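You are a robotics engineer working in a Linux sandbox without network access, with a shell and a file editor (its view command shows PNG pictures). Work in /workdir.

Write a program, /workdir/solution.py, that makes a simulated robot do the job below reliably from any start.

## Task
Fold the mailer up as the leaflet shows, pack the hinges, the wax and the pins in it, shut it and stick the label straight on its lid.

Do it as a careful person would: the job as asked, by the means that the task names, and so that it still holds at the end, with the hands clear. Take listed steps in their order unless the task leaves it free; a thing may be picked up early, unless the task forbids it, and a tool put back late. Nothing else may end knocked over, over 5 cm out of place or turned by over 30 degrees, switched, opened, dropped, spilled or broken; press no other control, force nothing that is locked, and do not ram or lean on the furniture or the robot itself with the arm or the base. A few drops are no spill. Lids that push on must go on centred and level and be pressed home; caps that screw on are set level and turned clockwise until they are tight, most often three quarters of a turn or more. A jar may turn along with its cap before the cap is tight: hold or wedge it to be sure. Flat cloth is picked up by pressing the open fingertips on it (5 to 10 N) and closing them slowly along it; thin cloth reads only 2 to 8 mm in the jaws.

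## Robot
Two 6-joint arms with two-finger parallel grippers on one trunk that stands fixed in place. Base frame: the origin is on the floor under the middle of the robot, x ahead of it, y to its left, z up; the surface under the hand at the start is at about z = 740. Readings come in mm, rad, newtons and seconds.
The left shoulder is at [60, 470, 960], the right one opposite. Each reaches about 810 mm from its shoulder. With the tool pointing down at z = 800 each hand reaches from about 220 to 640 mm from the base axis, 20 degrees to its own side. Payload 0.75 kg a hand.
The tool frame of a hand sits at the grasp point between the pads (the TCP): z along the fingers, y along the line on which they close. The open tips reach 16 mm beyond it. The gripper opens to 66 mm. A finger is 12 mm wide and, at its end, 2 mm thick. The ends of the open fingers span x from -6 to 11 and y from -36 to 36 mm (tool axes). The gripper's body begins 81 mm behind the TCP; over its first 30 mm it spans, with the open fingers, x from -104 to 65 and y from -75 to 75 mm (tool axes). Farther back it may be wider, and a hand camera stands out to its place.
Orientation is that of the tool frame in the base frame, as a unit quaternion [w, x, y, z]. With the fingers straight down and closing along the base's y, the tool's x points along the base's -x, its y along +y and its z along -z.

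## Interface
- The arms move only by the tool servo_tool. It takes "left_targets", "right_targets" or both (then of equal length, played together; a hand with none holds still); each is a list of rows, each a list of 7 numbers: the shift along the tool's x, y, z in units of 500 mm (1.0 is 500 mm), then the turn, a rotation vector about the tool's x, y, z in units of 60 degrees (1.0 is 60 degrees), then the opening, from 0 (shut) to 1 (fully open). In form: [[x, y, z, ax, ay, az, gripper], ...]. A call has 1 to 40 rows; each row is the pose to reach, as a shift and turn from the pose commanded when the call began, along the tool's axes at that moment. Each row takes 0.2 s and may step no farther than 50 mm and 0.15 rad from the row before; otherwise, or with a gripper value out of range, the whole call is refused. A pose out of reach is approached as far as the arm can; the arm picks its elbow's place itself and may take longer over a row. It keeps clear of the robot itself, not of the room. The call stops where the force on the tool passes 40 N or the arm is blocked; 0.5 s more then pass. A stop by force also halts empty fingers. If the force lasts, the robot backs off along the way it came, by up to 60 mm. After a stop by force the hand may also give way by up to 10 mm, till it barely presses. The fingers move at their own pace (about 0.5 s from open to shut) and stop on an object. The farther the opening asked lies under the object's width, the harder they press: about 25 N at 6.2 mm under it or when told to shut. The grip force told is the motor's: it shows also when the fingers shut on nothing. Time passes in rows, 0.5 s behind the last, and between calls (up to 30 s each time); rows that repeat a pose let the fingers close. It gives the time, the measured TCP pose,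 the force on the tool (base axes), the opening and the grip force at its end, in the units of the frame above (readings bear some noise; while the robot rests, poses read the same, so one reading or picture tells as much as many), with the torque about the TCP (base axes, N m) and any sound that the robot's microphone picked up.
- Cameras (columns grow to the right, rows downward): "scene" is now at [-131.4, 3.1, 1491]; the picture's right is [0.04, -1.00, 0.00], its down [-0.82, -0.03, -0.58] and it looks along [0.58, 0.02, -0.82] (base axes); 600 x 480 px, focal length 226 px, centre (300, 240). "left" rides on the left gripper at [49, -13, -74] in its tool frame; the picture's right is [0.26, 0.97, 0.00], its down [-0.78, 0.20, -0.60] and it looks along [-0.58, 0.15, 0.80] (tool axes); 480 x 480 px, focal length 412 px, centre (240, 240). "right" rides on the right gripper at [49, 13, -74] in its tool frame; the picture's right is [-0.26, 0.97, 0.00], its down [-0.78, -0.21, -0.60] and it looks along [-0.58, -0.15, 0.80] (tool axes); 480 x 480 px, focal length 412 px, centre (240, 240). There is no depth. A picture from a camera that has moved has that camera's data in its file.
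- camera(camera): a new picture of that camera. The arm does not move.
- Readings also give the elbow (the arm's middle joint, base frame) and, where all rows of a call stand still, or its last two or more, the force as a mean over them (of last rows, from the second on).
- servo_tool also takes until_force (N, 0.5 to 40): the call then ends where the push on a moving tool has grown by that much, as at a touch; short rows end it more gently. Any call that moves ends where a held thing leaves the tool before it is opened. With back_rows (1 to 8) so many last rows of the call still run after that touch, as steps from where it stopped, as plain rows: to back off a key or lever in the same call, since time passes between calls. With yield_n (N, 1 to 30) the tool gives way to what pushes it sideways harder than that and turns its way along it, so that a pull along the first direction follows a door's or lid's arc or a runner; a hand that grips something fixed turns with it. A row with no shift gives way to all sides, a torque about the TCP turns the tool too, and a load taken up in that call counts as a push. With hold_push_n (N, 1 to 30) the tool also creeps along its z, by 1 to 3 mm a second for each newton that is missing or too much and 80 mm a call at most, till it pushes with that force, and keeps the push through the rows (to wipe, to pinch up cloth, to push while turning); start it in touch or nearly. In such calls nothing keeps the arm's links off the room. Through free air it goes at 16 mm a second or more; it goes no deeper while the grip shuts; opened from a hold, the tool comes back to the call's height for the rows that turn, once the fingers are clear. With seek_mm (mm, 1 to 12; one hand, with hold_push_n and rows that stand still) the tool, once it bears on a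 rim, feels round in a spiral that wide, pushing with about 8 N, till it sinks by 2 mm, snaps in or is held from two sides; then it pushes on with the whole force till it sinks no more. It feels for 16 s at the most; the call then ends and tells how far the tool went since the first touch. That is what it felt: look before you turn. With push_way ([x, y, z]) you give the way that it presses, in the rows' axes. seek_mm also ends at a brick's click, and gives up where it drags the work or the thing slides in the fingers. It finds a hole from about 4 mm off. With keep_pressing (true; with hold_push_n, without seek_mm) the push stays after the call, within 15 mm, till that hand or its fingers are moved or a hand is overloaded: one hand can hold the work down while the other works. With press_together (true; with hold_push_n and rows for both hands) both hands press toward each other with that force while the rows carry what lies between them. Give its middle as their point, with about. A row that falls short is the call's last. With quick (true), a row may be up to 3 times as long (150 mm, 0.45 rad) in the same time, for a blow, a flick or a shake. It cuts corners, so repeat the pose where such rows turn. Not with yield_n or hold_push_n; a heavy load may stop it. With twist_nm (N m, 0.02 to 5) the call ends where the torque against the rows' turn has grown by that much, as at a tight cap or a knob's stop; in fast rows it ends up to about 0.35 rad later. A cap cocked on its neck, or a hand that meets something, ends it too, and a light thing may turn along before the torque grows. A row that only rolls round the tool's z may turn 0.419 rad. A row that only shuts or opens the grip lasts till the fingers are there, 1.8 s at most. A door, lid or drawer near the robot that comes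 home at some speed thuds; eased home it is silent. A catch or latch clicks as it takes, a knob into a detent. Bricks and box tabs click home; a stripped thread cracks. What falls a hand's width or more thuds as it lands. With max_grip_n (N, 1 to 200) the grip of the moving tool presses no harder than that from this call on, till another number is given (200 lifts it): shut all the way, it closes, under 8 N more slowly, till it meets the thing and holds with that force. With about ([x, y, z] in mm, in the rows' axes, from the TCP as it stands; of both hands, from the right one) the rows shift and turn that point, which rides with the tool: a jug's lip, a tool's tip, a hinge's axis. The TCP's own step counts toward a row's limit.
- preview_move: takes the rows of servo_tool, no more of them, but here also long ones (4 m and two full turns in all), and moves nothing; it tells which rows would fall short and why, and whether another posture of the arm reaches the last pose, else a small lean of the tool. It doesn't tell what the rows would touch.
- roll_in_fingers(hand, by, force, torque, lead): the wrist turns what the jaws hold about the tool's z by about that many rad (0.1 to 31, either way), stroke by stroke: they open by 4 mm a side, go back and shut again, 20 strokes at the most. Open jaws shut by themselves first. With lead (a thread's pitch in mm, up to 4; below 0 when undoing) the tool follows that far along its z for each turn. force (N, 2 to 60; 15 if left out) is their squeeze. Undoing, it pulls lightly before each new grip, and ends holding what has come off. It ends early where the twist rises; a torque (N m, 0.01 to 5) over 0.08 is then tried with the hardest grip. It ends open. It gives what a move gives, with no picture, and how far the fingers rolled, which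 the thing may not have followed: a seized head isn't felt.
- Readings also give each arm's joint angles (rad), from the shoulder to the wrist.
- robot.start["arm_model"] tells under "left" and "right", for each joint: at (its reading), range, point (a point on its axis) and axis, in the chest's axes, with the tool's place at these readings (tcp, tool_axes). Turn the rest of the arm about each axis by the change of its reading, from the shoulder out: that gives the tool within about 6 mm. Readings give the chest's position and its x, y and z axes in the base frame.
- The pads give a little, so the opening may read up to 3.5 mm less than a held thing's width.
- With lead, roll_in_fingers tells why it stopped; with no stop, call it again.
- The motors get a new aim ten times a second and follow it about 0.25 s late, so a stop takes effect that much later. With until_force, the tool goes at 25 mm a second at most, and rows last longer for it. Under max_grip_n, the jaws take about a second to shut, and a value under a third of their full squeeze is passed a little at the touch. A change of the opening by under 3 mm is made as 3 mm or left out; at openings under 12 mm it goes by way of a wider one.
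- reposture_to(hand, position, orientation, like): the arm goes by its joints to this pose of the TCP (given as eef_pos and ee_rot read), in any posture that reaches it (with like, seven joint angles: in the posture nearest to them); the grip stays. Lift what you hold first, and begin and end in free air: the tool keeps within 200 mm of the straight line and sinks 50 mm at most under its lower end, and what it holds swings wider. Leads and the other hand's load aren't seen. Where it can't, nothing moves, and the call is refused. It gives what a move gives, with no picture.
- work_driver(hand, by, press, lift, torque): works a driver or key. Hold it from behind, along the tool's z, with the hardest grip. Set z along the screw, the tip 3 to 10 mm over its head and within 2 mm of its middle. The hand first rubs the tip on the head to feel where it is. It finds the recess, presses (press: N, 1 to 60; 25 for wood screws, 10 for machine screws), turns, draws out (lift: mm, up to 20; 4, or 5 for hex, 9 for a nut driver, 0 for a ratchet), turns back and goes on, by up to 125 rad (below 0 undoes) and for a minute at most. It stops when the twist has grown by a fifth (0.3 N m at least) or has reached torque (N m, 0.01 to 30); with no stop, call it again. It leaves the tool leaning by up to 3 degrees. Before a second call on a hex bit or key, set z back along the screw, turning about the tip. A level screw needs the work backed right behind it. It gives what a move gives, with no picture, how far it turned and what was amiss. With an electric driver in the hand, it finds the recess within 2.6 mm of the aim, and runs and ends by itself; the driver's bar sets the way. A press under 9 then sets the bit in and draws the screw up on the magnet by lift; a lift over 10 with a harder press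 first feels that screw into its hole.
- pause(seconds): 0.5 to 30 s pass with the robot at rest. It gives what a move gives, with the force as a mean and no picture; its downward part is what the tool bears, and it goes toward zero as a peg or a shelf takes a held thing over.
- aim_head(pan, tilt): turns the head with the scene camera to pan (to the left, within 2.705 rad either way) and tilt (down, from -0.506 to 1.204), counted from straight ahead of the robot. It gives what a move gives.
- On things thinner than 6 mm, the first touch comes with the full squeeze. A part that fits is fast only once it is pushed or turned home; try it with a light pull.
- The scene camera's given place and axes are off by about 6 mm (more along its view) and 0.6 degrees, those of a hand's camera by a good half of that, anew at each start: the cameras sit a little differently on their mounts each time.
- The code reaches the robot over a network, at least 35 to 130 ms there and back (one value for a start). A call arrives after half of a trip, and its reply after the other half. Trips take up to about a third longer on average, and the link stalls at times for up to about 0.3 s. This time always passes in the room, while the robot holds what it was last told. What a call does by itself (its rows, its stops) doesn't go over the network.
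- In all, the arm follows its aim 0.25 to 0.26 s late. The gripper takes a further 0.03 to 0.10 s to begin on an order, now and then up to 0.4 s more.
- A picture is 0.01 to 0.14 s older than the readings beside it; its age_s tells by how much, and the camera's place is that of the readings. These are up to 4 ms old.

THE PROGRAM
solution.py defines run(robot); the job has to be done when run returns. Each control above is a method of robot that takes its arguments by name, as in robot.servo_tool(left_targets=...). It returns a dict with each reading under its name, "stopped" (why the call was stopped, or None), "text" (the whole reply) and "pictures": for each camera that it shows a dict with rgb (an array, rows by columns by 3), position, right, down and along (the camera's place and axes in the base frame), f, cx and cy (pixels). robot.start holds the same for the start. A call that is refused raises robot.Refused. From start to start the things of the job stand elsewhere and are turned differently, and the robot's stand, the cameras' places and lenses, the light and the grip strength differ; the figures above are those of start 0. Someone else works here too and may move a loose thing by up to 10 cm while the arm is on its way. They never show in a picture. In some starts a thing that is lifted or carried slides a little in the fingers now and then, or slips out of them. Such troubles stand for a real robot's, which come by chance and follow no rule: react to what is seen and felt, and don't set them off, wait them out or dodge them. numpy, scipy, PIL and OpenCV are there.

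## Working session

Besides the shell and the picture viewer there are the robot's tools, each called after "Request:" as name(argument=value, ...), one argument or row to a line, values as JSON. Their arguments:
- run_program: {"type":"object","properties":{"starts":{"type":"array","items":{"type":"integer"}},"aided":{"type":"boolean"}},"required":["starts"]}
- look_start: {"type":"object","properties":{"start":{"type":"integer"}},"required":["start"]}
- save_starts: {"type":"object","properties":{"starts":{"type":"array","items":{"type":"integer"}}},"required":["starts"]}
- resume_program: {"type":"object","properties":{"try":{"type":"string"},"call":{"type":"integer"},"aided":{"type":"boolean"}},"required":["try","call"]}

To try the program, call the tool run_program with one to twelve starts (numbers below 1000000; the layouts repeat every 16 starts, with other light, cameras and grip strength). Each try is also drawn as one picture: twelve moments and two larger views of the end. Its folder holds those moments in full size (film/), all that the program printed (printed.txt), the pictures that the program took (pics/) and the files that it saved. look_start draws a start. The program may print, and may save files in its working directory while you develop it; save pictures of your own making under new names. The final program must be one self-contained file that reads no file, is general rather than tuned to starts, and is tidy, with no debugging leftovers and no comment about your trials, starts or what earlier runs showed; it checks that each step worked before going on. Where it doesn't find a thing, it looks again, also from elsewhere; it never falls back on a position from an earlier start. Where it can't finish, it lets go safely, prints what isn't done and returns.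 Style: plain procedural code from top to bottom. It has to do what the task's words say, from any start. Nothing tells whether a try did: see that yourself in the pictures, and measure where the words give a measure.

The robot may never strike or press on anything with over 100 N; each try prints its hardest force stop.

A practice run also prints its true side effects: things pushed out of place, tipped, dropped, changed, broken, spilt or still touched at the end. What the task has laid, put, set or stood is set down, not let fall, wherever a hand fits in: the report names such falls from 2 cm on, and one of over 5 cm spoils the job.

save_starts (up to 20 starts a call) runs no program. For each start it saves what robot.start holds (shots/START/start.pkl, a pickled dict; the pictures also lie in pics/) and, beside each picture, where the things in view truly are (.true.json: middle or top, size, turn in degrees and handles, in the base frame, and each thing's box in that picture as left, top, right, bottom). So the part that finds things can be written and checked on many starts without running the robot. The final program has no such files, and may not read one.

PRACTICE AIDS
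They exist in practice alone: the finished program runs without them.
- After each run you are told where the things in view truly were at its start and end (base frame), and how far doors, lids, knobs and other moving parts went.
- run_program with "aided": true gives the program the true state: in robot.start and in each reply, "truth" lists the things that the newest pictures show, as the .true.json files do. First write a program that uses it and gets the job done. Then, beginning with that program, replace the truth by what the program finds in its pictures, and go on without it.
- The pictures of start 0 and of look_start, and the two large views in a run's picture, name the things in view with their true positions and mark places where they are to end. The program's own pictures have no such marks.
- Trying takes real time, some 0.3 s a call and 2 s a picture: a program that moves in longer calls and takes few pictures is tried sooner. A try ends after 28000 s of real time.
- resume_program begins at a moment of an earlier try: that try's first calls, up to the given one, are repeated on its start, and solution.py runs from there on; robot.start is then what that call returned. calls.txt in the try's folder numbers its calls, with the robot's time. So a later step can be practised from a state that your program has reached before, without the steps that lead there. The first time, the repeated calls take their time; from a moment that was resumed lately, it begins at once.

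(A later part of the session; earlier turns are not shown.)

```bash
cd /workdir; python dev/sm.py '113_start7' ROLL_SIDE 99999 w,by,grip | cut -c1-220 | head -70
```

```text
== 113_start7 
661 ROLL_SIDE -, + by left 0.88 Sl6N[-1 1 -2] (406 -13 81) fe+95 be+83 o+65 t+10 i+103 
686 w m l [76 25 59] [-2 1 1] F [-2 -5 20] g0/0 r [-34 -15 2] [-4 -1 0] F [ 4 -2 19] g0/26 | [-7 -1] -1 o+67 t+10 i+104 
689 w m l [74 26 58] [-4 2 0] F [-3 -4 17] g0/0 r [ 77 -23 90] [0 1 0] F [-7 5 0] g66/0 | [-7 0] -1 o+68 t+10 i+104 
691 w m l [74 26 58] [-4 2 0] F [-3 -4 18] g0/0 r [ 79 -24 59] [ 0 0 -1] F [-6 4 2] g66/0 | [-7 1] -1 o+69 t+10 i+104 
693 w m l [74 27 58] [-4 3 0] F [-4 -4 18] g0/0 r [ 91 -17 46] [ 3 7 -1] F [-7 5 1] g66/0 | [-7 1] -1 o+69 t+10 i+104 
695 w m l [73 27 58] [-5 3 0] F [-4 -5 16] g0/0 r [ 94 -17 42] [7 7 8] F [3 0 8] g52/4 | [-7 2] -1 o+69 t+10 i+104 
697 w m l [80 26 71] [ 2 2 -1] F [-3 -3 -3] g0/0 r [ 96 -11 38] [ 9 13 3] F [6 0 7] g44/5 | [-21 9] -1 o+56 t+7 i+92 
699 w m l [82 24 71] [ 4 0 -1] F [-2 -4 -4] g0/0 r [105 -16 32] [4 8 2] F [-7 6 6] g18/0 | [-15 1] 0 o+53 t+9 i+101 grip r 2.0 33.1 
701 w j l [82 24 71] [ 4 0 -1] F [-1 -3 -3] g0/0 r [105 -17 32] [4 7 3] F [-4 4 7] g2/33 | [-19 -1] 1 o+51 t+9 i+104 
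703 w j l [81 25 72] [3 1 0] F [-1 -3 -2] g0/0 r [106 -17 33] [5 7 4] F [ 2 -1 2] g15/1 | [-48 10] -4 o+31 t+4 i+87 
705 w m l [80 21 61] [ 2 -3 3] F [2 4 6] g0/0 r [106 -18 33] [5 6 4] F [ 1 -2 0] g15/1 | [-49 7] -3 o+27 t+4 i+91 
707 w m l [83 22 54] [ 5 -2 -4] F [ 0 -3 14] g0/0 r [106 -17 33] [5 7 4] F [ 1 -1 1] g15/0 | [-50 6] -2 o+20 t+-0 i+97 
709 w m l [84 23 54] [ 6 -1 -4] F [-2 -3 18] g0/0 r [106 -17 33] [5 7 4] F [ 3 -1 -1] g15/1 | [-51 5] -2 o+20 t+-1 i+96 
711 w m l [84 23 53] [ 6 -1 -5] F [-1 -3 21] g0/0 r [106 -17 33] [5 7 4] F [ 2 -1 0] g15/0 | [-51 5] -2 o+20 t+-1 i+97 
713 w m l [84 23 53] [ 6 -1 -5] F [-3 -5 23] g0/0 r [106 -17 33] [5 7 4] F [ 2 -1 1] g15/0 | [-51 5] -2 o+20 t+-1 i+97 
715 w m l [85 23 53] [ 7 -1 -5] F [-3 -5 28] g0/0 r [106 -17 33] [5 7 4] F [ 2 -1 -1] g15/1 | [-51 5] -2 o+20 t+-1 i+97 
717 w m l [85 23 53] [ 7 -1 -5] F [-4 -4 32] g0/0 r [106 -17 33] [5 7 4] F [ 2 -1 -1] g15/0 | [-51 5] -2 o+19 t+-1 i+97 ! row 1 (left hand):  42 N (the readings are from after the stop) (hand on the other arm) [] 
719 w j l [88 20 54] [10 -4 -4] F [2 0 1] g0/0 r [109 -18 38] [8 6 9] F [ 0 -1 1] g50/0 | [-57 13] -6 o+28 t+-0 i+61 =(383 -73 75) fr74 ba77 be+88 o+22 i+56 
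728 ROLL_SIDE -, + by left 0.58 Sl12N[-9 -10 24] (382 -73 75) fe+78 o+56 t+5 i+88 
755 w m l [72 16 78] [-6 -8 20] F [3 5 3] g0/0 r [-26 0 1] [ 4 14 -1] F [ 4 -2 10] g0/26 | [-5 1] -1 o+63 t+6 i+91 
758 w m l [71 17 77] [-7 -7 19] F [2 5 3] g0/0 r [ 85 -16 104] [ 8 8 15] F [-5 4 0] g66/0 | [-6 1] -1 o+62 t+6 i+92 
763 w m l [71 17 77] [-7 -7 19] F [3 3 2] g0/0 r [ 87 -18 75] [ 8 6 15] F [-4 2 2] g66/0 | [-8 1] -1 o+56 t+6 i+94 
765 w m l [71 16 77] [-7 -8 19] F [2 4 1] g0/0 r [ 96 -23 62] [ 9 1 16] F [-7 1 3] g66/0 | [-9 1] -1 o+54 t+6 i+94 
767 w m l [70 18 75] [-8 -6 17] F [2 2 1] g0/0 r [ 94 -21 44] [ 7 3 10] F [-1 -2 3] g42/0 | [-19 3] -1 o+43 t+6 i+97 
769 w m l [ 78 5 103] [ 0 -19 31] F [ -2 -5 -12] g0/0 r [ 91 -28 44] [ 4 -4 10] F [-2 -3 7] g43/2 | [-30 3] -4 o+38 t+4 i+81 
771 w m l [ 82 -2 111] [ 4 -26 39] F [ 2 -2 -8] g1/3 r [102 -34 41] [ 1 -10 12] F [-9 0 6] g18/0 | [-38 1] -5 o+26 t+5 i+90 grip r 1.8 32.8 
773 w j l [ 78 0 117] [ 0 -24 45] F [ 0 -2 -5] g0/0 r [105 -24 37] [4 0 8] F [-6 1 4] g2/33 | [-42 3] -3 o+19 t+8 i+100 
775 w j l [ 80 -2 118] [ 2 -26 46] F [ 0 -1 -3] g0/0 r [103 -25 36] [ 3 -1 6] F [-6 1 2] g15/0 | [-45 3] -4 o+28 t+4 i+86 
777 w m l [ 76 -7 113] [ -2 -31 55] F [5 9 7] g0/0 r [100 -30 31] [-1 -6 2] F [-5 -2 -1] g14/0 | [-48 2] -6 o+28 t+5 i+86 
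779 w m l [ 77 -3 105] [ -1 -27 47] F [ 2 3 14] g0/0 r [ 99 -26 24] [-2 -2 -5] F [-2 -2 -7] g14/0 | [-54 -1] -4 o+20 t+6 i+92 
781 w m l [ 77 -2 103] [ -1 -26 45] F [ 2 0 15] g0/0 r [ 98 -26 22] [-3 -2 -7] F [ -2 -1 -11] g14/0 | [-56 -2] -4 o+18 t+6 i+94 
783 w m l [ 77 -1 101] [ -1 -25 43] F [ 1 0 16] g0/0 r [ 97 -26 21] [-4 -2 -8] F [ -2 -3 -11] g14/0 | [-57 -2] -4 o+16 t+6 i+95 
785 w m l [77 1 98] [ -1 -23 40] F [ 1 1 18] g0/0 r [ 96 -25 18] [ -4 -1 -11] F [ -1 -3 -13] g14/0 | [-57 -2] -4 o+14 t+7 i+98 
787 w m l [77 3 96] [ -1 -21 38] F [ 1 2 19] g0/0 r [ 96 -23 17] [ -5 1 -13] F [ 0 -3 -15] g14/0 | [-58 -2] -3 o+12 t+8 i+99 
789 w m l [77 4 94] [ -1 -20 36] F [ 1 0 23] g0/0 r [ 96 -23 16] [ -5 1 -13] F [ 0 -4 -18] g15/0 | [-58 -2] -3 o+11 t+8 i+100 
791 w m l [78 5 92] [ 0 -19 34] F [ 0 0 24] g0/0 r [ 95 -22 14] [ -5 2 -15] F [ 1 -3 -19] g15/0 | [-59 -3] -3 o+8 t+8 i+102 
793 w m l [78 8 89] [ 0 -16 31] F [-1 0 26] g0/0 r [ 95 -20 12] [ -6 4 -17] F [ 3 -3 -20] g15/0 | [-59 -3] -2 o+6 t+9 i+104 
795 w m l [78 12 83] [ 0 -12 25] F [ 0 2 26] g0/0 r [ 94 -18 9] [ -6 6 -20] F [ 2 -4 -21] g13/0 | [-61 -2] -1 o+3 t+8 i+107 
797 w m l [78 12 83] [ 0 -12 25] F [-3 1 24] g0/0 r [ 94 -18 9] [ -7 6 -20] F [ 3 -2 -18] g13/0 | [-61 -2] -1 ! row 1 (left hand):  46 N (the readings are from after the stop) (hand on the other arm) [] 
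799 w j l [91 4 98] [ 13 -20 40] F [12 10 16] g0/0 r [ 95 -26 15] [ -6 -2 -14] F [-1 -1 3] g44/0 | [-60 -3] -1 ! row 9 (left hand): the arm was blocked (hand on the other arm) [] 
801 BACK_OUT =(375 -127 74) fe+62 o+18 i+62 
815 ROLL_SIDE -, + 
817 BACK_OUT 
817 END (375 -127 74) front:72 b
```

```bash
cd /workdir; python dev/sm.py '113_start5' ROLL_SIDE 99999 w,by,grip | cut -c1-220 | head -50
```

```text
== 113_start5 
641 ROLL_SIDE -, + by left 0.74 Sl6N[-1 -1 -3] (417 -3 -105) fe-89 be-89 o-88 t-26 i-77 
671 w m l [-76 23 55] [ 2 -1 -3] F [ 0 4 18] g0/16 r [ 35 -15 0] [ 5 -1 -2] F [-3 1 18] g0/13 | [-4 7] 0 o-87 t-74 i-42 
674 w m l [-76 23 55] [ 2 -1 -3] F [ 0 3 18] g0/16 r [-76 -26 89] [ 0 -2 0] F [ 6 -2 1] g66/0 | [-4 7] 0 o-87 t-77 i-39 
677 w m l [-76 22 55] [ 2 -2 -3] F [-1 3 18] g0/16 r [-79 -24 60] [-1 0 1] F [ 4 -2 1] g66/0 | [-4 7] 0 o-87 t-78 i-38 
679 w m l [-76 22 55] [ 2 -2 -3] F [ 1 6 19] g0/16 r [-87 -24 45] [ 1 0 -1] F [ 9 -2 2] g66/1 | [-4 7] 0 o-87 t-76 i-59 
681 w m l [-75 22 55] [ 3 -2 -3] F [ 0 5 18] g0/16 r [-87 -24 36] [0 0 2] F [-1 1 7] g44/4 | [-4 7] 0 o-88 t-75 i-71 
683 w m l [-80 22 68] [-2 -2 -4] F [ 0 1 -4] g0/16 r [-88 -28 36] [-1 -4 1] F [-2 0 7] g43/2 | [-5 4] 0 o-88 t-74 i-73 
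685 w m l [-80 23 71] [-2 -1 -1] F [ 1 5 -4] g0/16 r [-103 -25 40] [-2 -1 11] F [10 -3 16] g20/6 | [-10 7] 0 o-89 t-72 i-102 grip r 17.3 15.2 
687 w j l [-80 23 71] [-2 -1 -1] F [ 1 5 -4] g0/16 r [-104 -24 41] [-3 0 12] F [ 6 -2 15] g17/15 | [-10 7] 0 o-90 t-69 i-110 
689 w j l [-80 23 71] [-2 -1 -1] F [ 2 4 -3] g0/16 r [-105 -24 41] [-4 0 12] F [ 8 -3 15] g17/7 | [-10 7] 0 o-90 t-69 i-111 
691 w m l [-80 26 60] [-2 2 2] F [ 0 -5 2] g0/16 r [-105 -24 41] [-4 0 12] F [ 7 -2 14] g17/7 | [-10 7] 0 o-90 t-69 i-111 
693 w m l [-81 25 56] [-3 1 -2] F [ 2 9 12] g0/16 r [-105 -24 41] [-4 0 12] F [ 0 1 11] g17/7 | [-10 7] 0 o-90 t-72 i-108 
695 w m l [-81 25 55] [-3 1 -3] F [ 4 9 16] g0/16 r [-105 -24 41] [-4 0 12] F [-2 0 12] g17/7 | [-10 7] 0 o-90 t-75 i-105 
697 w m l [-82 25 54] [-4 1 -4] F [ 4 5 19] g0/16 r [-105 -25 40] [-5 -1 11] F [-3 1 10] g18/8 | [-11 6] 0 o-90 t-80 i-100 ! None ['heard: click, click'] 
699 w m l [-82 24 53] [-4 0 -5] F [ 5 12 20] g0/16 r [-106 -25 40] [-5 -1 11] F [-2 0 11] g18/7 | [-11 6] 0 o-90 t-92 i-88 
701 w j l [-82 24 52] [-4 0 -6] F [ 4 10 22] g0/16 r [-98 -28 21] [ 3 -4 -8] F [-2 0 2] g50/0 | [-11 6] 0 o-90 t-95 i-85 =(417 7 -105) fr88 ba88 i-85 
709 ROLL_SIDE + jr22/22>380,-45,90 grip r 2.3 12.3 ! None ['right hand out of reach, approached as far as the arm can: row 4 (row 4: joint 5 at its end (1 is at the shoulder); short by 8.0 mm and 0.0 rad)'] =(408 -45 90)
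756 w m l [78 29 49] [ 0 5 -9] F [ 3 0 12] g0/16 r [-36 -12 0] [-5 2 -2] F [ 4 -3 17] g0/17 | [-1 -9] 0 o-90 t-94 i-86 
759 w m l [78 29 49] [ 0 5 -9] F [ 3 0 13] g0/16 r [ 77 -23 90] [1 1 1] F [-5 6 1] g66/0 | [-1 -9] 0 t-94 
764 w m l [78 29 49] [ 0 5 -9] F [ 3 0 12] g0/16 r [ 78 -24 60] [-1 0 0] F [-4 5 2] g66/0 | [-1 -9] 0 t-94 
766 w m l [78 29 49] [ 0 5 -9] F [ 2 -1 13] g0/16 r [ 92 -18 47] [4 6 0] F [-5 4 3] g66/0 | [-1 -9] 0 i-86 
768 w m l [78 29 49] [ 0 5 -9] F [ 2 -1 12] g0/16 r [ 88 -18 32] [ 1 6 -2] F [0 0 3] g43/1 | [-1 -9] 0 i-86 
770 w m l [79 24 70] [ 1 0 -2] F [-2 -3 -5] g0/16 r [ 88 -18 32] [ 1 6 -3] F [-1 1 5] g43/1 | [-1 -9] 0 i-86 
772 w m l [79 23 71] [ 1 -1 -1] F [-2 -3 -4] g0/16 r [104 -21 36] [3 3 6] F [-5 5 11] g19/3 | [ -1 -10] -1 t-94 o+9 t+4 i+32 grip r 0.0 16.2 
774 w j l [80 23 71] [ 2 -1 -1] F [-3 -2 -3] g0/16 r [ 98 -23 23] [-3 1 -7] F [0 0 1] g0/16 | [ 6 -22] -5 i-86 
776 w j l [79 23 71] [ 1 -1 -1] F [-2 -3 -3] g0/16 r [ 98 -22 22] [-3 2 -8] F [0 0 1] g15/0 | [ 6 -22] -5 i-86 
778 w m l [78 23 60] [ 0 -1 2] F [2 4 3] g0/15 r [ 98 -22 21] [-3 2 -8] F [1 0 2] g15/0 | [ 6 -21] -5 i-86 
780 w m l [81 24 53] [ 3 0 -5] F [-1 -3 12] g0/15 r [ 97 -21 21] [-3 3 -9] F [1 0 1] g15/0 | [ 6 -21] -5 i-86 
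782 w m l [81 26 53] [ 3 2 -5] F [-1 -2 13] g0/16 r [ 97 -21 20] [-4 3 -9] F [0 0 1] g15/0 | [ 6 -21] -5 i-86 
784 w m l [81 28 52] [ 3 4 -6] F [ 0 1 19] g0/16 r [ 97 -21 20] [-4 3 -9] F [ 0 -1 1] g15/0 | [ 6 -21] -5 i-86 
786 w m l [81 29 52] [ 3 5 -6] F [ 2 1 22] g0/16 r [ 97 -21 20] [-4 3 -9] F [1 1 2] g15/0 | [ 6 -21] -5 i-86 
788 w m l [81 29 52] [ 3 5 -6] F [ 0 -2 24] g0/16 r [ 97 -21 20] [ -4 3 -10] F [ 1 -1 1] g15/0 | [ 6 -21] -5 i-86 
790 w m l [81 31 52] [ 3 7 -6] F [ 2 1 29] g0/15 r [ 97 -21 20] [ -4 3 -10] F [0 0 2] g15/0 | [ 6 -20] -5 i-86 
792 w m l [81 32 51] [ 3 8 -7] F [ 2 2 33] g0/16 r [ 97 -21 19] [ -4 3 -10] F [-1 0 1] g15/0 | [ 6 -20] -5 i-86 
794 w j l [81 32 52] [ 3 8 -6] F [-1 1 32] g0/16 r [ 98 -20 20] [-3 4 -9] F [0 0 2] g50/0 | [ 6 -20] -5 i-86 =(409 -41 84) t+4 i+32 
803 ROLL_SIDE + by left 0.47 Sl1N[2 -2 -1] (408 -42 84) 
827 w m l [78 29 49] [ 0 5 -9] F [ 2 -1 14] g0/16 r [-34 -13 0] [-4 1 -2] F [ 6 -3 14] g0/16 | [ 2 -9] 0 o-90 t-94 i-86 
830 w m l [78 29 49] [ 0 5 -9] F [ 2 -1 13] g0/16 r [ 76 -22 91] [0 2 1] F [-5 3 2] g66/0 | [ 2 -9] 0 
835 w m l [78 29 49] [ 0 5 -9] F [ 2 -1 13] g0/17 r [ 78 -24 60] [-1 0 0] F [-5 4 1] g66/0 | [ 2 -9] 0 
837 w m l [78 29 49] [ 0 5 -9] F [ 1 -1 12] g0/16 r [ 91 -17 46] [3 7 0] F [-5 4 1] g66/0 | [ 2 -9] 0 
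839 w m l [78 29 49] [ 0 5 -9] F [ 2 -2 12] g0/16 r [ 88 -15 31] [ 1 9 -3] F [0 1 2] g43/0 | [ 2 -9] 0 
841 w m l [80 25 70] [ 2 1 -2] F [-3 -4 -3] g0/17 r [ 88 -15 31] [ 1 9 -4] F [0 2 4] g43/1 | [ 2 -9] 0 
843 w m l [80 25 71] [ 2 1 -1] F [-3 -4 -3] g0/16 r [ 95 -21 19] [ -6 3 -10] F [-6 4 2] g18/0 | [ 1 -14] -4 grip r 0.0 16.1 
845 w j l [80 25 71] [ 2 1 -1] F [-2 -4 -3] g0/17 r [ 95 -20 19] [ -5 4 -10] F [-5 5 2] g0/16 | [ 1 -14] -4 
847 w j l [80 25 71] [ 2 1 -1] F [-2 -3 -3] g0/16 r [ 96 -21 19] [ -5 3 -10] F [-2 1 1] g15/0 | [ 1 -14] -4 
849 w m l [78 23 59] [ 0 -1 1] F [2 4 2] g0/17 r [ 96 -21 19] [ -5 3 -10] F [-3 1 2] g15/0 | [ 1 -14] -4 
851 w m l [82 26 50] [ 4 2 -8] F [-2 -5 11] g0/17 r [ 96 -21 19] [ -5 3 -10] F [-2 1 2] g15/0 | [ 1 -14] -4 
853 w m l [82 26 50] [ 4 2 -8] F [-2 -4 13] g0/16 r [ 96 -21 19] [ -5 3 -11] F [-1 1 2] g15/0 | [ 1 -13] -4 
855 w m l [83 27 50] [ 5 3 -8] F [-1 -4 17] g0/17 r [ 95 -21 18] [ -5 3 -11] F [-1 1 1] g15/0 | [ 1 -13] -4 
```

```bash
cd /workdir; for s in 5 16 18 25 27 28; do echo "== $s"; grep -n -E "ROLL_SIDE|stroke|seen|UNSEEN|by |!|PINCH" runs/113_start$s/log.txt | awk '/ROLL_SIDE/{on=1} on' | cut -d: -f2- | sed 's/  */ /g' | cut -c1-230 | head -22; done
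```

```text
== 5
 641 ROLL_SIDE ['-', '+'] t=1495
 641 by left 0.74
 669 stroke 6N l e [-1 -1 -3] F [ 0 -2 6] g 0 15 (417 -3 -105) front:83 back:79 lid?-27 tuck?22 fe-:89 be-:89 o-:88 t-:26 i-:77 fe+:70 be+:68 i+?18
 698 ! None ['heard: click, click']
 709 seen l [-9.4 -3.3 0.3] [0.7, 0.9] (417 7 -105) front:88 back:88 lid:-27 tuck:22 i-:85 fe+:70 be+:68 i+:18 
 709 ROLL_SIDE ['+'] t=1612
 724 ! None ['right hand out of reach, approached as far as the arm can: row 4 (row 4: joint 5 at its end (1 is at the shoulder); short by 8.0 mm and 0.0 rad)']
 730 seen r [-9. -1.8 -0. ] [0.8, 0.9] (408 -45 90) front:88 back:88 lid:-28 tuck:22 i-:86 fe+:70 be+:68 i+?18 
 730 by left 0.49
 754 stroke 1N l e [ 2 -1 -2] F [ 1 1 -2] g 0 16 (408 -48 90) front:88 back:88 lid?-28 tuck?22 i-:86 fe+:70 be+:68 t+:4 i+?32
 803 seen r [-9.8 -2.4 -0.3] [0.8, 0.9] (409 -41 84) front:91 back:88 lid:-27 tuck:22 i-:86 fe+:70 be+:68 t+:4 i+:32 
 803 ROLL_SIDE ['+'] t=1775
 803 by left 0.47
 825 stroke 1N l e [ 2 -2 -1] F [2 3 1] g 0 16 (408 -42 84) front:89 back:88 lid?-27 tuck?22 i-:86 fe+:71 be+:68 t+:5 i+:34
 876 seen r [-9.1 -1.5 0. ] [0.8, 0.9] (409 -38 78) front:89 back:90 lid:-27 tuck:22 i-:86 fe+:70 be+:68 t+:5 i+:34 
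 876 ROLL_SIDE ['+'] t=1890
 876 by left 0.58
 898 stroke 2N l e [ 2 -1 -2] F [2 4 1] g 0 17 (408 -40 78) front:89 back:89 lid?-27 tuck?22 i-:86 fe+:70 be+:68 t+:5 i+:36
 945 seen r [-9.7 -1.3 -0.4] [0.8, 0.9] (406 -36 75) front:89 back:90 lid:-27 tuck:22 i-:86 fe+:70 be+:68 t+:5 i+:33 
 945 ROLL_SIDE ['+'] t=2002
 945 by left 0.67
 969 stroke 1N l e [ 2 -1 -3] F [ 0 0 -1] g 0 15 (405 -37 75) front:89 back:89 lid?-27 tuck?22 i-:86 fe+:70 be+:68 t+:5 i+?37
== 16
 639 ROLL_SIDE ['-', '+'] t=1430
 639 by right 0.72
 663 stroke 4N r e [-1 0 -2] F [ 3 -1 0] g 0 24 (393 25 83) front:75 back:81 lid?-31 tuck?19 fe-:89 be-:89 o-:88 t-:54 i-:39 fe+:76 be+:69 i+?17
 711 seen l [ 0.6 1.9 -0.5] [0.8, 0.9] (393 14 84) front:76 back:82 lid:-31 tuck:19 fe-:84 be-:86 o-:51 t-:44 i-:62 fe+:76 be+:69 i+:16 
 711 ROLL_SIDE ['-', '+'] t=1549
 711 by right 0.79
 726 stroke 7N r e [0 1 0] F [-4 1 13] g 0 24 (393 15 84) front:75 back:81 lid?-31 tuck?19 fe-:95 be-:91 o-:90 t-:52 i-:59 fe+:76 be+:69 i+?16
 781 seen l [0.6 1.4 0. ] [0.9, 0.9] (415 -30 67) front:66 back:66 lid:-30 tuck:19 fe-:92 be-:92 o-:63 t-:48 i-:35 fe+:76 be+:70 i+:16 
 781 ROLL_SIDE ['-', '+'] t=1666
 781 by left 0.66
 810 stroke 4N l e [ 6 -2 -3] F [ 4 -6 -5] g 0 24 (414 -32 67) front:64 back?66 lid?-30 tuck?19 fe-:91 be-:91 o-:54 t-?52 i-:43 fe+:125 be+:126 o+:103 i+:20
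 851 seen r [0.1 2.4 0.7] [0.7, 0.5] (406 -28 69) front:61 back:68 lid:-31 tuck:19 fe-:91 be-:91 o-:59 t-:47 i-:36 fe+:86 be+:86 o+:67 t+:34 i+:22 
 851 ROLL_SIDE ['-', '+'] t=1813
 851 by left 0.63
 870 stroke 3N l e [-2 4 -5] F [ 2 -2 -3] g 0 25 (405 -29 69) front:61 back?68 lid?-31 tuck?19 fe-:91 be-:91 o-:55 t-?52 i-:43 fe+:105 be+:108 o+:97 t+:29 i+:22
 906 ! stopped in row 6 (right hand): the held thing left the tool; the commanded pose is now the measured one []
 917 seen r [-1. 2. 0.2] [0.9, 0.9] (405 -67 76) front:61 back:69 lid:-31 tuck:19 fe-:91 be-:91 o-:59 t-:47 i-:36 fe+:86 be+:86 o+:55 t+:30 i+:23 
 917 ROLL_SIDE ['-', '+'] t=1936
 917 by left 0.53
 938 stroke 3N l e [-1 4 -5] F [ 2 -3 -4] g 0 25 (403 -68 76) front:61 back?69 lid?-31 tuck?19 fe-:91 be-:91 o-:56 t-?52 i-:43 fe+:103 be+:106 o+:96 t+:30 i+:23
 984 seen r [-0.9 2.4 -0.3] [0.9, 0.9] (399 -90 76) front:60 back:70 lid:-31 tuck:19 fe-:91 be-:91 o-:61 t-:47 i-:36 fe+:86 be+:86 o+:57 t+:34 
== 18
 616 ROLL_SIDE ['-', '+'] t=1362
 616 by right 0.71
 639 stroke 5N r e [-2 1 -4] F [ 2 -1 0] g 0 24 (396 31 76) front:79 back:80 lid?-30 tuck?21 fe-:89 be-:89 o-:87 t-:67 i-:32 fe+:69 be+:70 i+?18
 674 ! None ['heard: click, click']
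 686 seen l [-5.6 0.7 -0.5] [0.8, 0.9] (395 22 78) front:87 back:87 lid:-30 tuck:21 i-:85 fe+:69 be+:71 i+:17 
 686 ROLL_SIDE ['+'] t=1468
 705 seen r [-2.4 2.7 0.7] [0.8, 0.8] (354 -17 90) front:88 back:88 lid:-30 tuck:20 i-:85 fe+:69 be+:71 i+?17 
 705 by left 0.43
 731 stroke 1N l e [ 2 1 -4] F [ 0 -1 -1] g 0 23 (354 -20 90) front:88 back:88 lid:-30 tuck?20 i-:86 fe+:70 be+:71 i+:34
 785 seen r [-2.9 3.4 0.3] [0.9, 0.8] (352 -22 86) front:91 back:91 lid:-30 tuck:20 i-:86 fe+:77 be+:70 i+:34 
 785 ROLL_SIDE ['+'] t=1637
 785 by left 0.44
 808 stroke 1N l e [ 1 0 -2] F [1 1 0] g 0 22 (352 -22 86) front:90 back:89 lid:-30 tuck?20 i-:86 fe+:77 be+:71 i+:37
 859 seen r [-2.9 1.6 0.2] [0.8, 0.9] (344 -26 81) front:91 back:91 lid:-30 tuck:20 i-:86 fe+:76 be+:70 i+:36 
 859 ROLL_SIDE ['+'] t=1758
 859 by left 0.60
 881 stroke 1N l e [ 2 0 -2] F [1 2 0] g 0 24 (344 -27 81) front:90 back:89 lid?-30 tuck?20 i-:86 fe+:77 be+:71 i+:38
 932 seen r [-3.2 2.6 0.2] [0.8, 0.8] (336 -30 77) front:91 back:91 lid:-30 tuck:20 i-:86 fe+:76 be+:70 i+:36 
 932 ROLL_SIDE ['+'] t=1875
 932 by left 0.72
 956 stroke 1N l e [ 1 0 -2] F [ 1 0 -1] g 0 24 (335 -31 77) front:90 back:89 lid?-30 tuck?20 i-:86 fe+:76 be+:71 i+:39
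 999 ! stopped in row 1 (left hand): the force on the tool passed its limit at 44 N (the readings are from after the stop); the commanded pose is now the measured one []
== 25
 696 ROLL_SIDE ['-', '+'] t=1569
 714 seen l [-7.5 0.6 -0. ] [0.8, 0.8] (345 46 -97) front:83 back:79 lid:-34 tuck:23 fe-:86 be-:86 i-:18 fe+:83 be+:85 i+:19 
 714 by left 0.66
 741 stroke 2N l e [-3 -1 -1] F [ 0 0 -1] g 0 24 (345 43 -98) front:83 back:79 lid?-34 tuck?23 fe-:88 be-:88 o-:84 t-:61 i-:35 fe+:83 be+:85 i+?19
 764 ! None ['heard: click, click']
 775 seen l [-7.6 1.2 0.4] [0.9, 0.9] (343 49 -97) front:88 back:88 lid:-33 tuck:23 i-:96 fe+:83 be+:85 i+:19 
 775 ROLL_SIDE ['+'] t=1718
 798 seen r [-7.5 2.5 0.7] [0.8, 0.9] (358 15 82) front:88 back:88 lid:-33 tuck:23 i-:96 fe+:83 be+:85 i+:19 
 798 by left 0.69
 821 stroke 3N l e [ 2 0 -2] F [ 1 0 -1] g 0 25 (358 13 82) front:88 back?88 lid?-33 tuck?23 i-:96 fe+:89 be+:89 o+:86 t+:65 i+:31
 846 ! None ['heard: click, click']
 857 seen l [-8.5 0.5 0.1] [0.8, 0.9] (357 20 82) front:89 back:89 lid:-33 tuck:23 i-:96 i+:89 
 869 seen l [-8.6 0.5 -0. ] [0.9, 0.9] (357 20 82) front:89 back:89 lid:-33 tuck:23 i-:96 i+:89 
 879 seen l [-8.6 0.9 0.1] [0.9, 0.9] (357 20 82) front:89 back:89 lid:-33 tuck:23 i-:96 i+:89 
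 889 seen l [-8.4 1. 0.1] [0.9, 0.9] (357 20 82) front:89 back:89 lid:-33 tuck:23 i-:96 i+:89 
 898 seen l [-8.5 0.9 0. ] [0.9, 0.9] (357 20 82) front:89 back:89 lid:-33 tuck:23 i-:96 i+:89 
 907 seen l [-8.5 0.8 0.2] [0.9, 0.9] (357 20 82) front:89 back:89 lid:-33 tuck:23 i-:96 i+:89 
== 27
 674 ROLL_SIDE ['-', '+'] t=1544
 692 seen l [-3.3 -2.4 -1. ] [0.8, 0.8] (406 106 -74) front:70 back:80 lid:-32 tuck:21 fe-:76 be-:82 i-:18 fe+:81 be+:84 i+:17 
 710 seen l [-2.3 -4.2 -0.4] [0.9, 0.8] (444 34 -74) front:70 back:78 lid:-32 tuck:21 fe-:76 be-:82 i-:18 fe+:81 be+:84 i+?17 
 710 by right 0.60
 733 stroke 4N r e [ 3 -1 -4] F [0 0 1] g 0 26 (444 34 -74) front:69 back:77 lid?-32 tuck?21 fe-:76 be-:82 i-?18 fe+:89 be+:89 o+:87 t+:54 i+:44
 780 seen l [-3.3 -4.2 -0.7] [0.8, 0.8] (454 18 -74) front:71 back:76 lid:-32 tuck:21 fe-:76 be-:82 i-:18 fe+:81 be+:84 o+:53 t+:31 i+:61 
 780 ROLL_SIDE ['-', '+'] t=1742
 780 by right 0.82
 802 stroke 3N r e [-2 -2 -2] F [ 1 -1 -2] g 0 26 (454 18 -74) front:70 back:76 lid?-32 tuck?21 fe-:76 be-:82 i-?18 fe+:99 be+:102 o+:93 t+:30 i+:61
 843 seen l [-3.2 -3.6 -0.9] [0.8, 0.7] (458 34 -75) front:57 back:72 lid:-32 tuck:21 fe-:76 be-:82 i-:17 fe+:81 be+:84 o+:52 t+:28 i+:56 
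 843 ROLL_SIDE ['-', '+'] t=1856
 843 by right 0.70
 866 stroke 3N r e [-2 -3 -3] F [ 1 1 -3] g 0 23 (457 35 -75) front:57 back:72 lid?-32 tuck?21 fe-:76 be-:82 i-?17 fe+:96 be+:97 o+:92 t+:30 i+:56
 909 UNSEEN l [25.8 2.4 -4.9] [] (429 72 -86 t42) front:57 back:71 lid:-32 tuck:21 fe-:76 be-:82 i-:16 fe+:67 be+:84 o+:53 t+:24 i+:37 
 916 UNSEEN l [-49.1 -63.1 31.3] [] (429 72 -86 t42) front:57 back:71 lid:-32 tuck:21 fe-:76 be-:82 i-:16 fe+:67 be+?84 o+?53 t+?24 i+:37 
 923 UNSEEN l [ 126.9 64.9 -140.7] [] (429 72 -86 t42) front:57 back:71 lid:-32 tuck?21 fe-:76 be-:82 i-:16 fe+:67 be+?84 o+?53 t+?24 i+:37 
 929 UNSEEN l [ 122.9 28.9 -136.7] [] (429 72 -86 t42) front:57 back:71 lid:-32 tuck:21 fe-:76 be-:82 i-:16 fe+:67 be+?84 o+:53 t+?24 i+:37 
== 28
 621 ROLL_SIDE ['-', '+'] t=1347
 621 by left 0.68
 647 stroke 4N l e [-2 0 -3] F [1 3 2] g 0 21 (412 -8 -104) front:78 back:78 lid?-30 tuck?20 fe-:89 be-:89 o-:87 t-:53 i-:51 fe+:67 be+:75 i+?16
 667 ! None ["right hand out of reach, approached as far as the arm can: row 1 (row 1: the arm can't take that pose from this posture; short by 0.0 mm and 0.052 rad)"]
 693 seen r [-2.8 -1.6 -0.4] [0.8, 0.8] (414 3 -103) front:81 back:79 lid:-30 tuck:20 fe-:84 be-:84 o-:52 t-:40 i-:68 fe+:67 be+:75 i+:15 
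 693 ROLL_SIDE ['-', '+'] t=1454
 693 by left 0.67
 714 stroke 5N l e [-3 1 -3] F [-5 2 1] g 0 22 (414 3 -103) front:80 back:78 lid?-30 tuck?20 fe-:96 be-:95 o-:91 t-:40 i-:68 fe+:67 be+:75 i+?15
 735 ! None ["right hand out of reach, approached as far as the arm can: row 1 (row 1: the arm can't take that pose from this posture; short by 0.0 mm and 0.07 rad)"]
 764 seen l [-4.6 -2.8 -0.5] [0.7, 0.9] (419 54 -118) front:65 back:63 lid:-30 tuck?20 fe-:92 be-:92 o-:64 t-:48 i-:34 fe+:67 be+:75 i+:15 
 764 ROLL_SIDE ['-', '+'] t=1567
 784 seen l [-5. -3.3 0.4] [0.8, 0.9] (431 92 150) front:65 back:63 lid:-30 tuck:20 fe-:92 be-:92 o-:64 t-:48 i-:34 fe+:67 be+:75 i+:15 
 803 seen l [-4.1 -2.7 -0.1] [0.8, 0.9] (444 108 105) front:65 back:64 lid:-30 tuck:20 fe-:92 be-:92 o-:63 t-:48 i-:34 fe+:67 be+:75 i+:15 
 819 seen l [-4.9 -1.8 0.2] [0.9, 0.9] (444 106 97) front:65 back:64 lid:-30 tuck:20 fe-:92 be-:92 o-:63 t-:48 i-:34 fe+:67 be+:75 i+:15 
 819 by right 0.31
 836 stroke 6N r e [ 2 1 -3] F [-3 4 8] g 0 22 (443 107 97) front:66 back:65 lid?-30 tuck?20 fe-:107 be-:106 o-:96 t-:43 i-:34 fe+:67 be+:75 i+?15
 886 seen l [-4.7 -2.6 -0.1] [0.7, 0.8] (473 65 61) front:63 back:56 lid:-30 tuck:20 fe-:94 be-:94 o-:73 t-:48 i-:26 fe+:67 be+:75 i+:15 
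 886 ROLL_SIDE ['-', '+'] t=1795
 902 seen l [-5.1 -4.1 0. ] [0.9, 0.9] (491 149 104) front:63 back:56 lid:-30 tuck:20 fe-?94 be-:94 o-:73 t-:48 i-:26 fe+:67 be+:75 i+:15 
 922 seen l [-4.9 -2.1 -0.2] [0.9, 0.6] (460 135 90) front:64 back:57 lid:-30 tuck:20 fe-?94 be-:94 o-:73 t-:48 i-:26 fe+:67 be+:75 i+:15 
 922 by right 0.31
 943 stroke 6N r e [ 1 1 -2] F [1 0 1] g 0 22 (459 136 90) front:64 back:58 lid?-30 tuck?20 fe-:101 be-:100 o-:93 t-:44 i-:26 fe+:67 be+:75 i+?15
```

```bash
cd /workdir; python dev/sm.py '113_start16' 639 712 w,grip | cut -c1-200 | head -22;  python dev/sm.py '113_start28' 621 694 w,grip | cut -c1-200 | head -16; python dev/sm.py '113_start27' 710 781 w,grip | cut -c1-200 | head -16;
```

```text
== 113_start16 =(392 23 83) fe+76 be+69 
639 ROLL_SIDE -, + Sr4N[-1 0 -2] (393 25 83) o-88 t-54 i-39 
665 w m r [-78 24 57] [ 0 0 -1] F [-2 0 18] g0/24 l [ 36 -14 1] [ 6 0 -1] F [-1 -1 22] g0/0 | [ 2 -1] 1 o-88 t-66 i-38 
668 w m r [-76 24 57] [ 2 0 -1] F [ 0 -1 16] g0/24 l [-77 -21 90] [0 3 1] F [6 7 1] g66/0 | [ 2 -1] 1 o-89 t-68 i-36 
671 w m r [-76 24 57] [ 2 0 -1] F [ 0 -2 18] g0/24 l [-78 -25 64] [ 0 -1 4] F [5 5 5] g65/0 | [ 2 -1] 1 o-90 t-65 i-48 
673 w m r [-76 24 57] [ 2 0 -1] F [-2 0 20] g0/24 l [-88 -25 49] [ 0 -1 3] F [9 8 4] g66/1 | [ 2 -1] 1 o-90 t-58 i-80 
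675 w m r [-76 24 58] [2 0 0] F [-4 -1 21] g0/24 l [-83 -27 34] [ 4 -3 0] F [4 2 7] g44/6 | [ 1 -2] 0 o-91 t-54 i-93 
677 w m r [-80 25 69] [-2 1 -3] F [ 3 -2 -4] g0/25 l [-87 -23 35] [0 1 0] F [ 0 -2 7] g43/2 | [-1 1] 0 o-89 t-53 i-96 
679 w m r [-80 25 69] [-2 1 -3] F [ 2 -2 -4] g0/24 l [-100 -30 44] [ 1 -6 14] F [ 9 8 19] g23/13 | [-8 -4] 1 o-89 t-49 i-110 grip l 17.1 30.7 
681 w j r [-80 24 70] [-2 0 -2] F [ 2 -2 -4] g0/24 l [-101 -31 46] [ 0 -7 17] F [ 4 2 20] g17/31 | [-9 -4] 1 o-90 t-49 i-116 
683 w j r [-80 24 70] [-2 0 -2] F [ 2 -2 -4] g0/24 l [-102 -31 45] [-1 -7 16] F [ 4 4 16] g19/7 | [-9 -4] 1 o-90 t-51 i-113 
685 w m r [-78 23 58] [ 0 -1 0] F [-3 2 3] g0/24 l [-102 -31 44] [-1 -7 15] F [ 4 2 15] g19/7 | [-9 -4] 1 o-90 t-53 i-113 
687 w m r [-78 23 57] [ 0 -1 -1] F [ 6 -5 11] g0/24 l [-102 -31 44] [-1 -7 14] F [ 0 1 14] g20/8 | [-9 -4] 1 o-90 t-55 i-112 
689 w m r [-80 23 57] [-2 -1 -1] F [ 6 -5 14] g0/24 l [-103 -31 44] [-2 -7 15] F [ 0 0 14] g20/9 | [-9 -4] 1 o-90 t-57 i-111 
691 w m r [-80 23 56] [-2 -1 -2] F [ 4 -3 20] g0/25 l [-104 -31 44] [-3 -7 14] F [ 2 2 13] g20/7 | [-9 -4] 1 o-89 t-60 i-109 
693 w m r [-80 23 56] [-2 -1 -2] F [ 3 -2 23] g0/24 l [-104 -31 43] [-3 -7 14] F [ 0 1 12] g20/8 | [-9 -3] 1 o-89 t-62 i-107 
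695 w m r [-80 23 55] [-2 -1 -3] F [ 4 -3 26] g0/24 l [-104 -31 43] [-3 -7 14] F [ 1 2 13] g20/8 | [-9 -3] 1 o-89 t-64 i-104 
697 w m r [-81 23 55] [-3 -1 -3] F [ 4 -2 28] g0/24 l [-104 -31 43] [-3 -7 14] F [-1 -1 12] g20/8 | [-9 -3] 1 o-89 t-67 i-102 
699 w m r [-81 24 55] [-3 0 -3] F [ 5 -3 33] g0/24 l [-104 -31 43] [-3 -7 14] F [-1 0 12] g20/8 | [-9 -2] 1 o-89 t-69 i-100 
701 w j r [-81 24 54] [-3 0 -4] F [ 4 -3 31] g0/24 l [-97 -26 25] [ 3 -2 -5] F [-1 -2 4] g50/1 | [-9 -2] 1 o-89 t-75 i-81 =(393 14 84) o-51 t-44 i-62 
711 ROLL_SIDE -, +
== 113_start28 =(412 -8 -104) fe+67 be+75 
621 ROLL_SIDE -, + Sl4N[-2 0 -3] (412 -8 -104) fe-89 be-89 o-87 t-53 i-51 
649 w m l [-77 24 57] [ 1 0 -1] F [-2 2 22] g0/21 r [ 34 -13 1] [ 4 1 -1] F [-4 2 18] g0/0 | [-1 2] 0 o-89 t-69 i-41 
652 w m l [-76 24 57] [ 2 0 -1] F [ 0 3 21] g0/21 r [-76 -24 89] [ 1 0 -1] F [ 6 -3 2] g66/0 | [-1 2] 0 o-89 t-70 i-39 
656 w m l [-76 24 57] [ 2 0 -1] F [-2 2 22] g0/21 r [-79 -24 62] [-1 0 3] F [ 4 -1 2] g66/0 | [-1 2] 0 o-89 t-71 i-42 
658 w m l [-76 24 57] [ 2 0 -1] F [-1 3 24] g0/21 r [-87 -24 49] [1 0 3] F [ 8 -3 6] g66/0 | [-1 2] 0 o-90 t-67 i-66 
660 w m l [-75 24 57] [ 3 0 -1] F [-1 3 25] g0/21 r [-87 -24 38] [0 0 3] F [2 0 8] g46/0 | [-1 2] 0 o-90 t-65 i-82 
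662 w m l [-81 22 66] [-3 -2 -6] F [ 1 3 -4] g0/22 r [-87 -28 36] [ 0 -4 2] F [0 0 6] g42/1 | [-2 -2] 0 o-90 t-63 i-85 
664 w m l [-81 23 67] [-3 -1 -5] F [ 0 3 -4] g0/21 r [-104 -22 41] [-3 2 12] F [ 8 -4 18] g22/16 | [-10 3] 0 o-89 t-58 i-109 grip r 20.4 24.4 
666 w j l [-81 23 68] [-3 -1 -4] F [ 1 5 -4] g0/21 r [-105 -22 42] [-4 2 12] F [ 4 -2 16] g20/24 | [-11 4] 0 o-90 t-57 i-112 ! None ["right hand out of reach, approached as far as the arm can: row 1 (
668 w j l [-81 23 68] [-3 -1 -4] F [ 1 4 -3] g0/21 r [-105 -22 43] [-4 2 14] F [ 3 -1 1] g19/6 | [-11 4] 0 o-90 t-55 i-116 
670 w m l [-80 26 59] [-2 2 1] F [-2 -5 2] g0/22 r [-105 -22 43] [-4 2 14] F [ 2 -1 0] g19/4 | [-11 4] 0 o-90 t-54 i-117 
672 w m l [-81 26 58] [-3 2 0] F [ 5 9 15] g0/21 r [-105 -23 43] [-5 1 14] F [ 1 -1 1] g19/4 | [-11 3] 0 o-90 t-56 i-116 
674 w m l [-81 25 57] [-3 1 -1] F [ 4 9 18] g0/21 r [-106 -24 43] [-5 0 14] F [ 2 -1 0] g18/4 | [-12 2] 0 o-90 t-59 i-115 
676 w m l [-81 24 57] [-3 0 -1] F [ 5 8 21] g0/21 r [-106 -25 43] [-6 -1 14] F [-1 -1 0] g18/6 | [-11 1] 0 o-90 t-63 i-112 
678 w m l [-81 24 56] [-3 0 -2] F [ 5 8 25] g0/21 r [-107 -25 43] [-6 -1 14] F [-1 0 0] g18/4 | [-11 1] 0 o-90 t-65 i-111 
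== 113_start27 =(444 34 -74) ba78 Sr4N[3 -1 -4] (444 34 -74) fe+89 be+89 o+87 t+54 i+44 
735 w m r [78 23 57] [ 0 -1 -1] F [ 2 0 20] g0/26 l [-33 -14 1] [-3 0 -1] F [ 5 2 17] g0/26 | [-3 3] 0 o+90 t+57 i+47 
738 w m r [76 23 57] [-2 -1 -1] F [ 1 2 17] g0/26 l [ 76 -24 91] [-1 0 2] F [-7 -3 0] g66/0 | [-3 3] 0 o+92 t+57 i+46 
743 w m r [75 23 57] [-3 -1 -1] F [ 1 2 20] g0/25 l [ 80 -24 63] [1 0 4] F [-9 -3 5] g66/0 | [-3 3] 0 o+92 t+53 i+60 
745 w m r [76 23 57] [-2 -1 -1] F [ 4 -1 22] g0/25 l [ 88 -23 52] [0 1 6] F [-18 -5 12] g66/0 | [-3 3] 0 o+92 t+42 i+89 
747 w m r [82 26 58] [4 2 0] F [ 4 -1 22] g0/26 l [ 88 -22 44] [ 1 2 10] F [-11 -3 16] g44/0 | [2 3] 2 o+92 t+36 i+101 
749 w m r [81 21 66] [ 3 -3 -6] F [ 0 6 -4] g0/26 l [ 90 -22 43] [3 2 9] F [-4 -1 13] g41/0 | [2 3] 2 o+89 t+35 i+104 
751 w m r [80 22 69] [ 2 -2 -3] F [-1 8 -4] g0/26 l [107 -20 52] [ 6 4 23] F [-8 -3 19] g22/14 | [16 8] 0 o+89 t+35 i+104 grip l 17.0 33.6 
753 w j r [80 22 71] [ 2 -2 -1] F [ 0 4 -3] g0/26 l [109 -20 53] [ 8 4 24] F [-4 -3 20] g17/34 | [16 8] 0 o+89 t+36 i+105 
755 w j r [80 22 71] [ 2 -2 -1] F [-1 5 -2] g0/26 l [109 -20 54] [ 8 4 24] F [-6 -3 19] g17/7 | [16 8] 0 o+89 t+37 i+104 
757 w m r [80 25 60] [2 1 2] F [ 2 -5 2] g0/26 l [109 -20 53] [ 8 4 24] F [-6 -2 19] g17/7 | [16 8] 0 o+89 t+38 i+104 
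759 w m r [82 25 55] [ 4 1 -3] F [-3 8 15] g0/25 l [109 -20 53] [ 8 4 24] F [-6 -2 19] g17/7 | [16 8] 0 o+89 t+39 i+102 
761 w m r [82 25 55] [ 4 1 -3] F [-3 7 20] g0/26 l [109 -20 53] [ 8 4 24] F [-3 -1 17] g17/8 | [16 8] 0 o+88 t+41 i+101 
763 w m r [82 24 54] [ 4 0 -4] F [-4 2 22] g0/25 l [109 -20 53] [ 8 4 24] F [-3 -1 18] g17/8 | [16 8] 0 o+88 t+42 i+100 
765 w m r [82 24 54] [ 4 0 -4] F [-5 10 25] g0/25 l [109 -20 53] [ 8 4 24] F [-2 0 17] g17/8 | [16 8] 0 o+88 t+43 i+99 
767 w m r [82 24 54] [ 4 0 -4] F [-6 13 28] g0/25 l [109 -20 53] [ 8 4 24] F [ 0 1 17] g17/8 | [16 8] 0 o+88 t+44 i+98 
```

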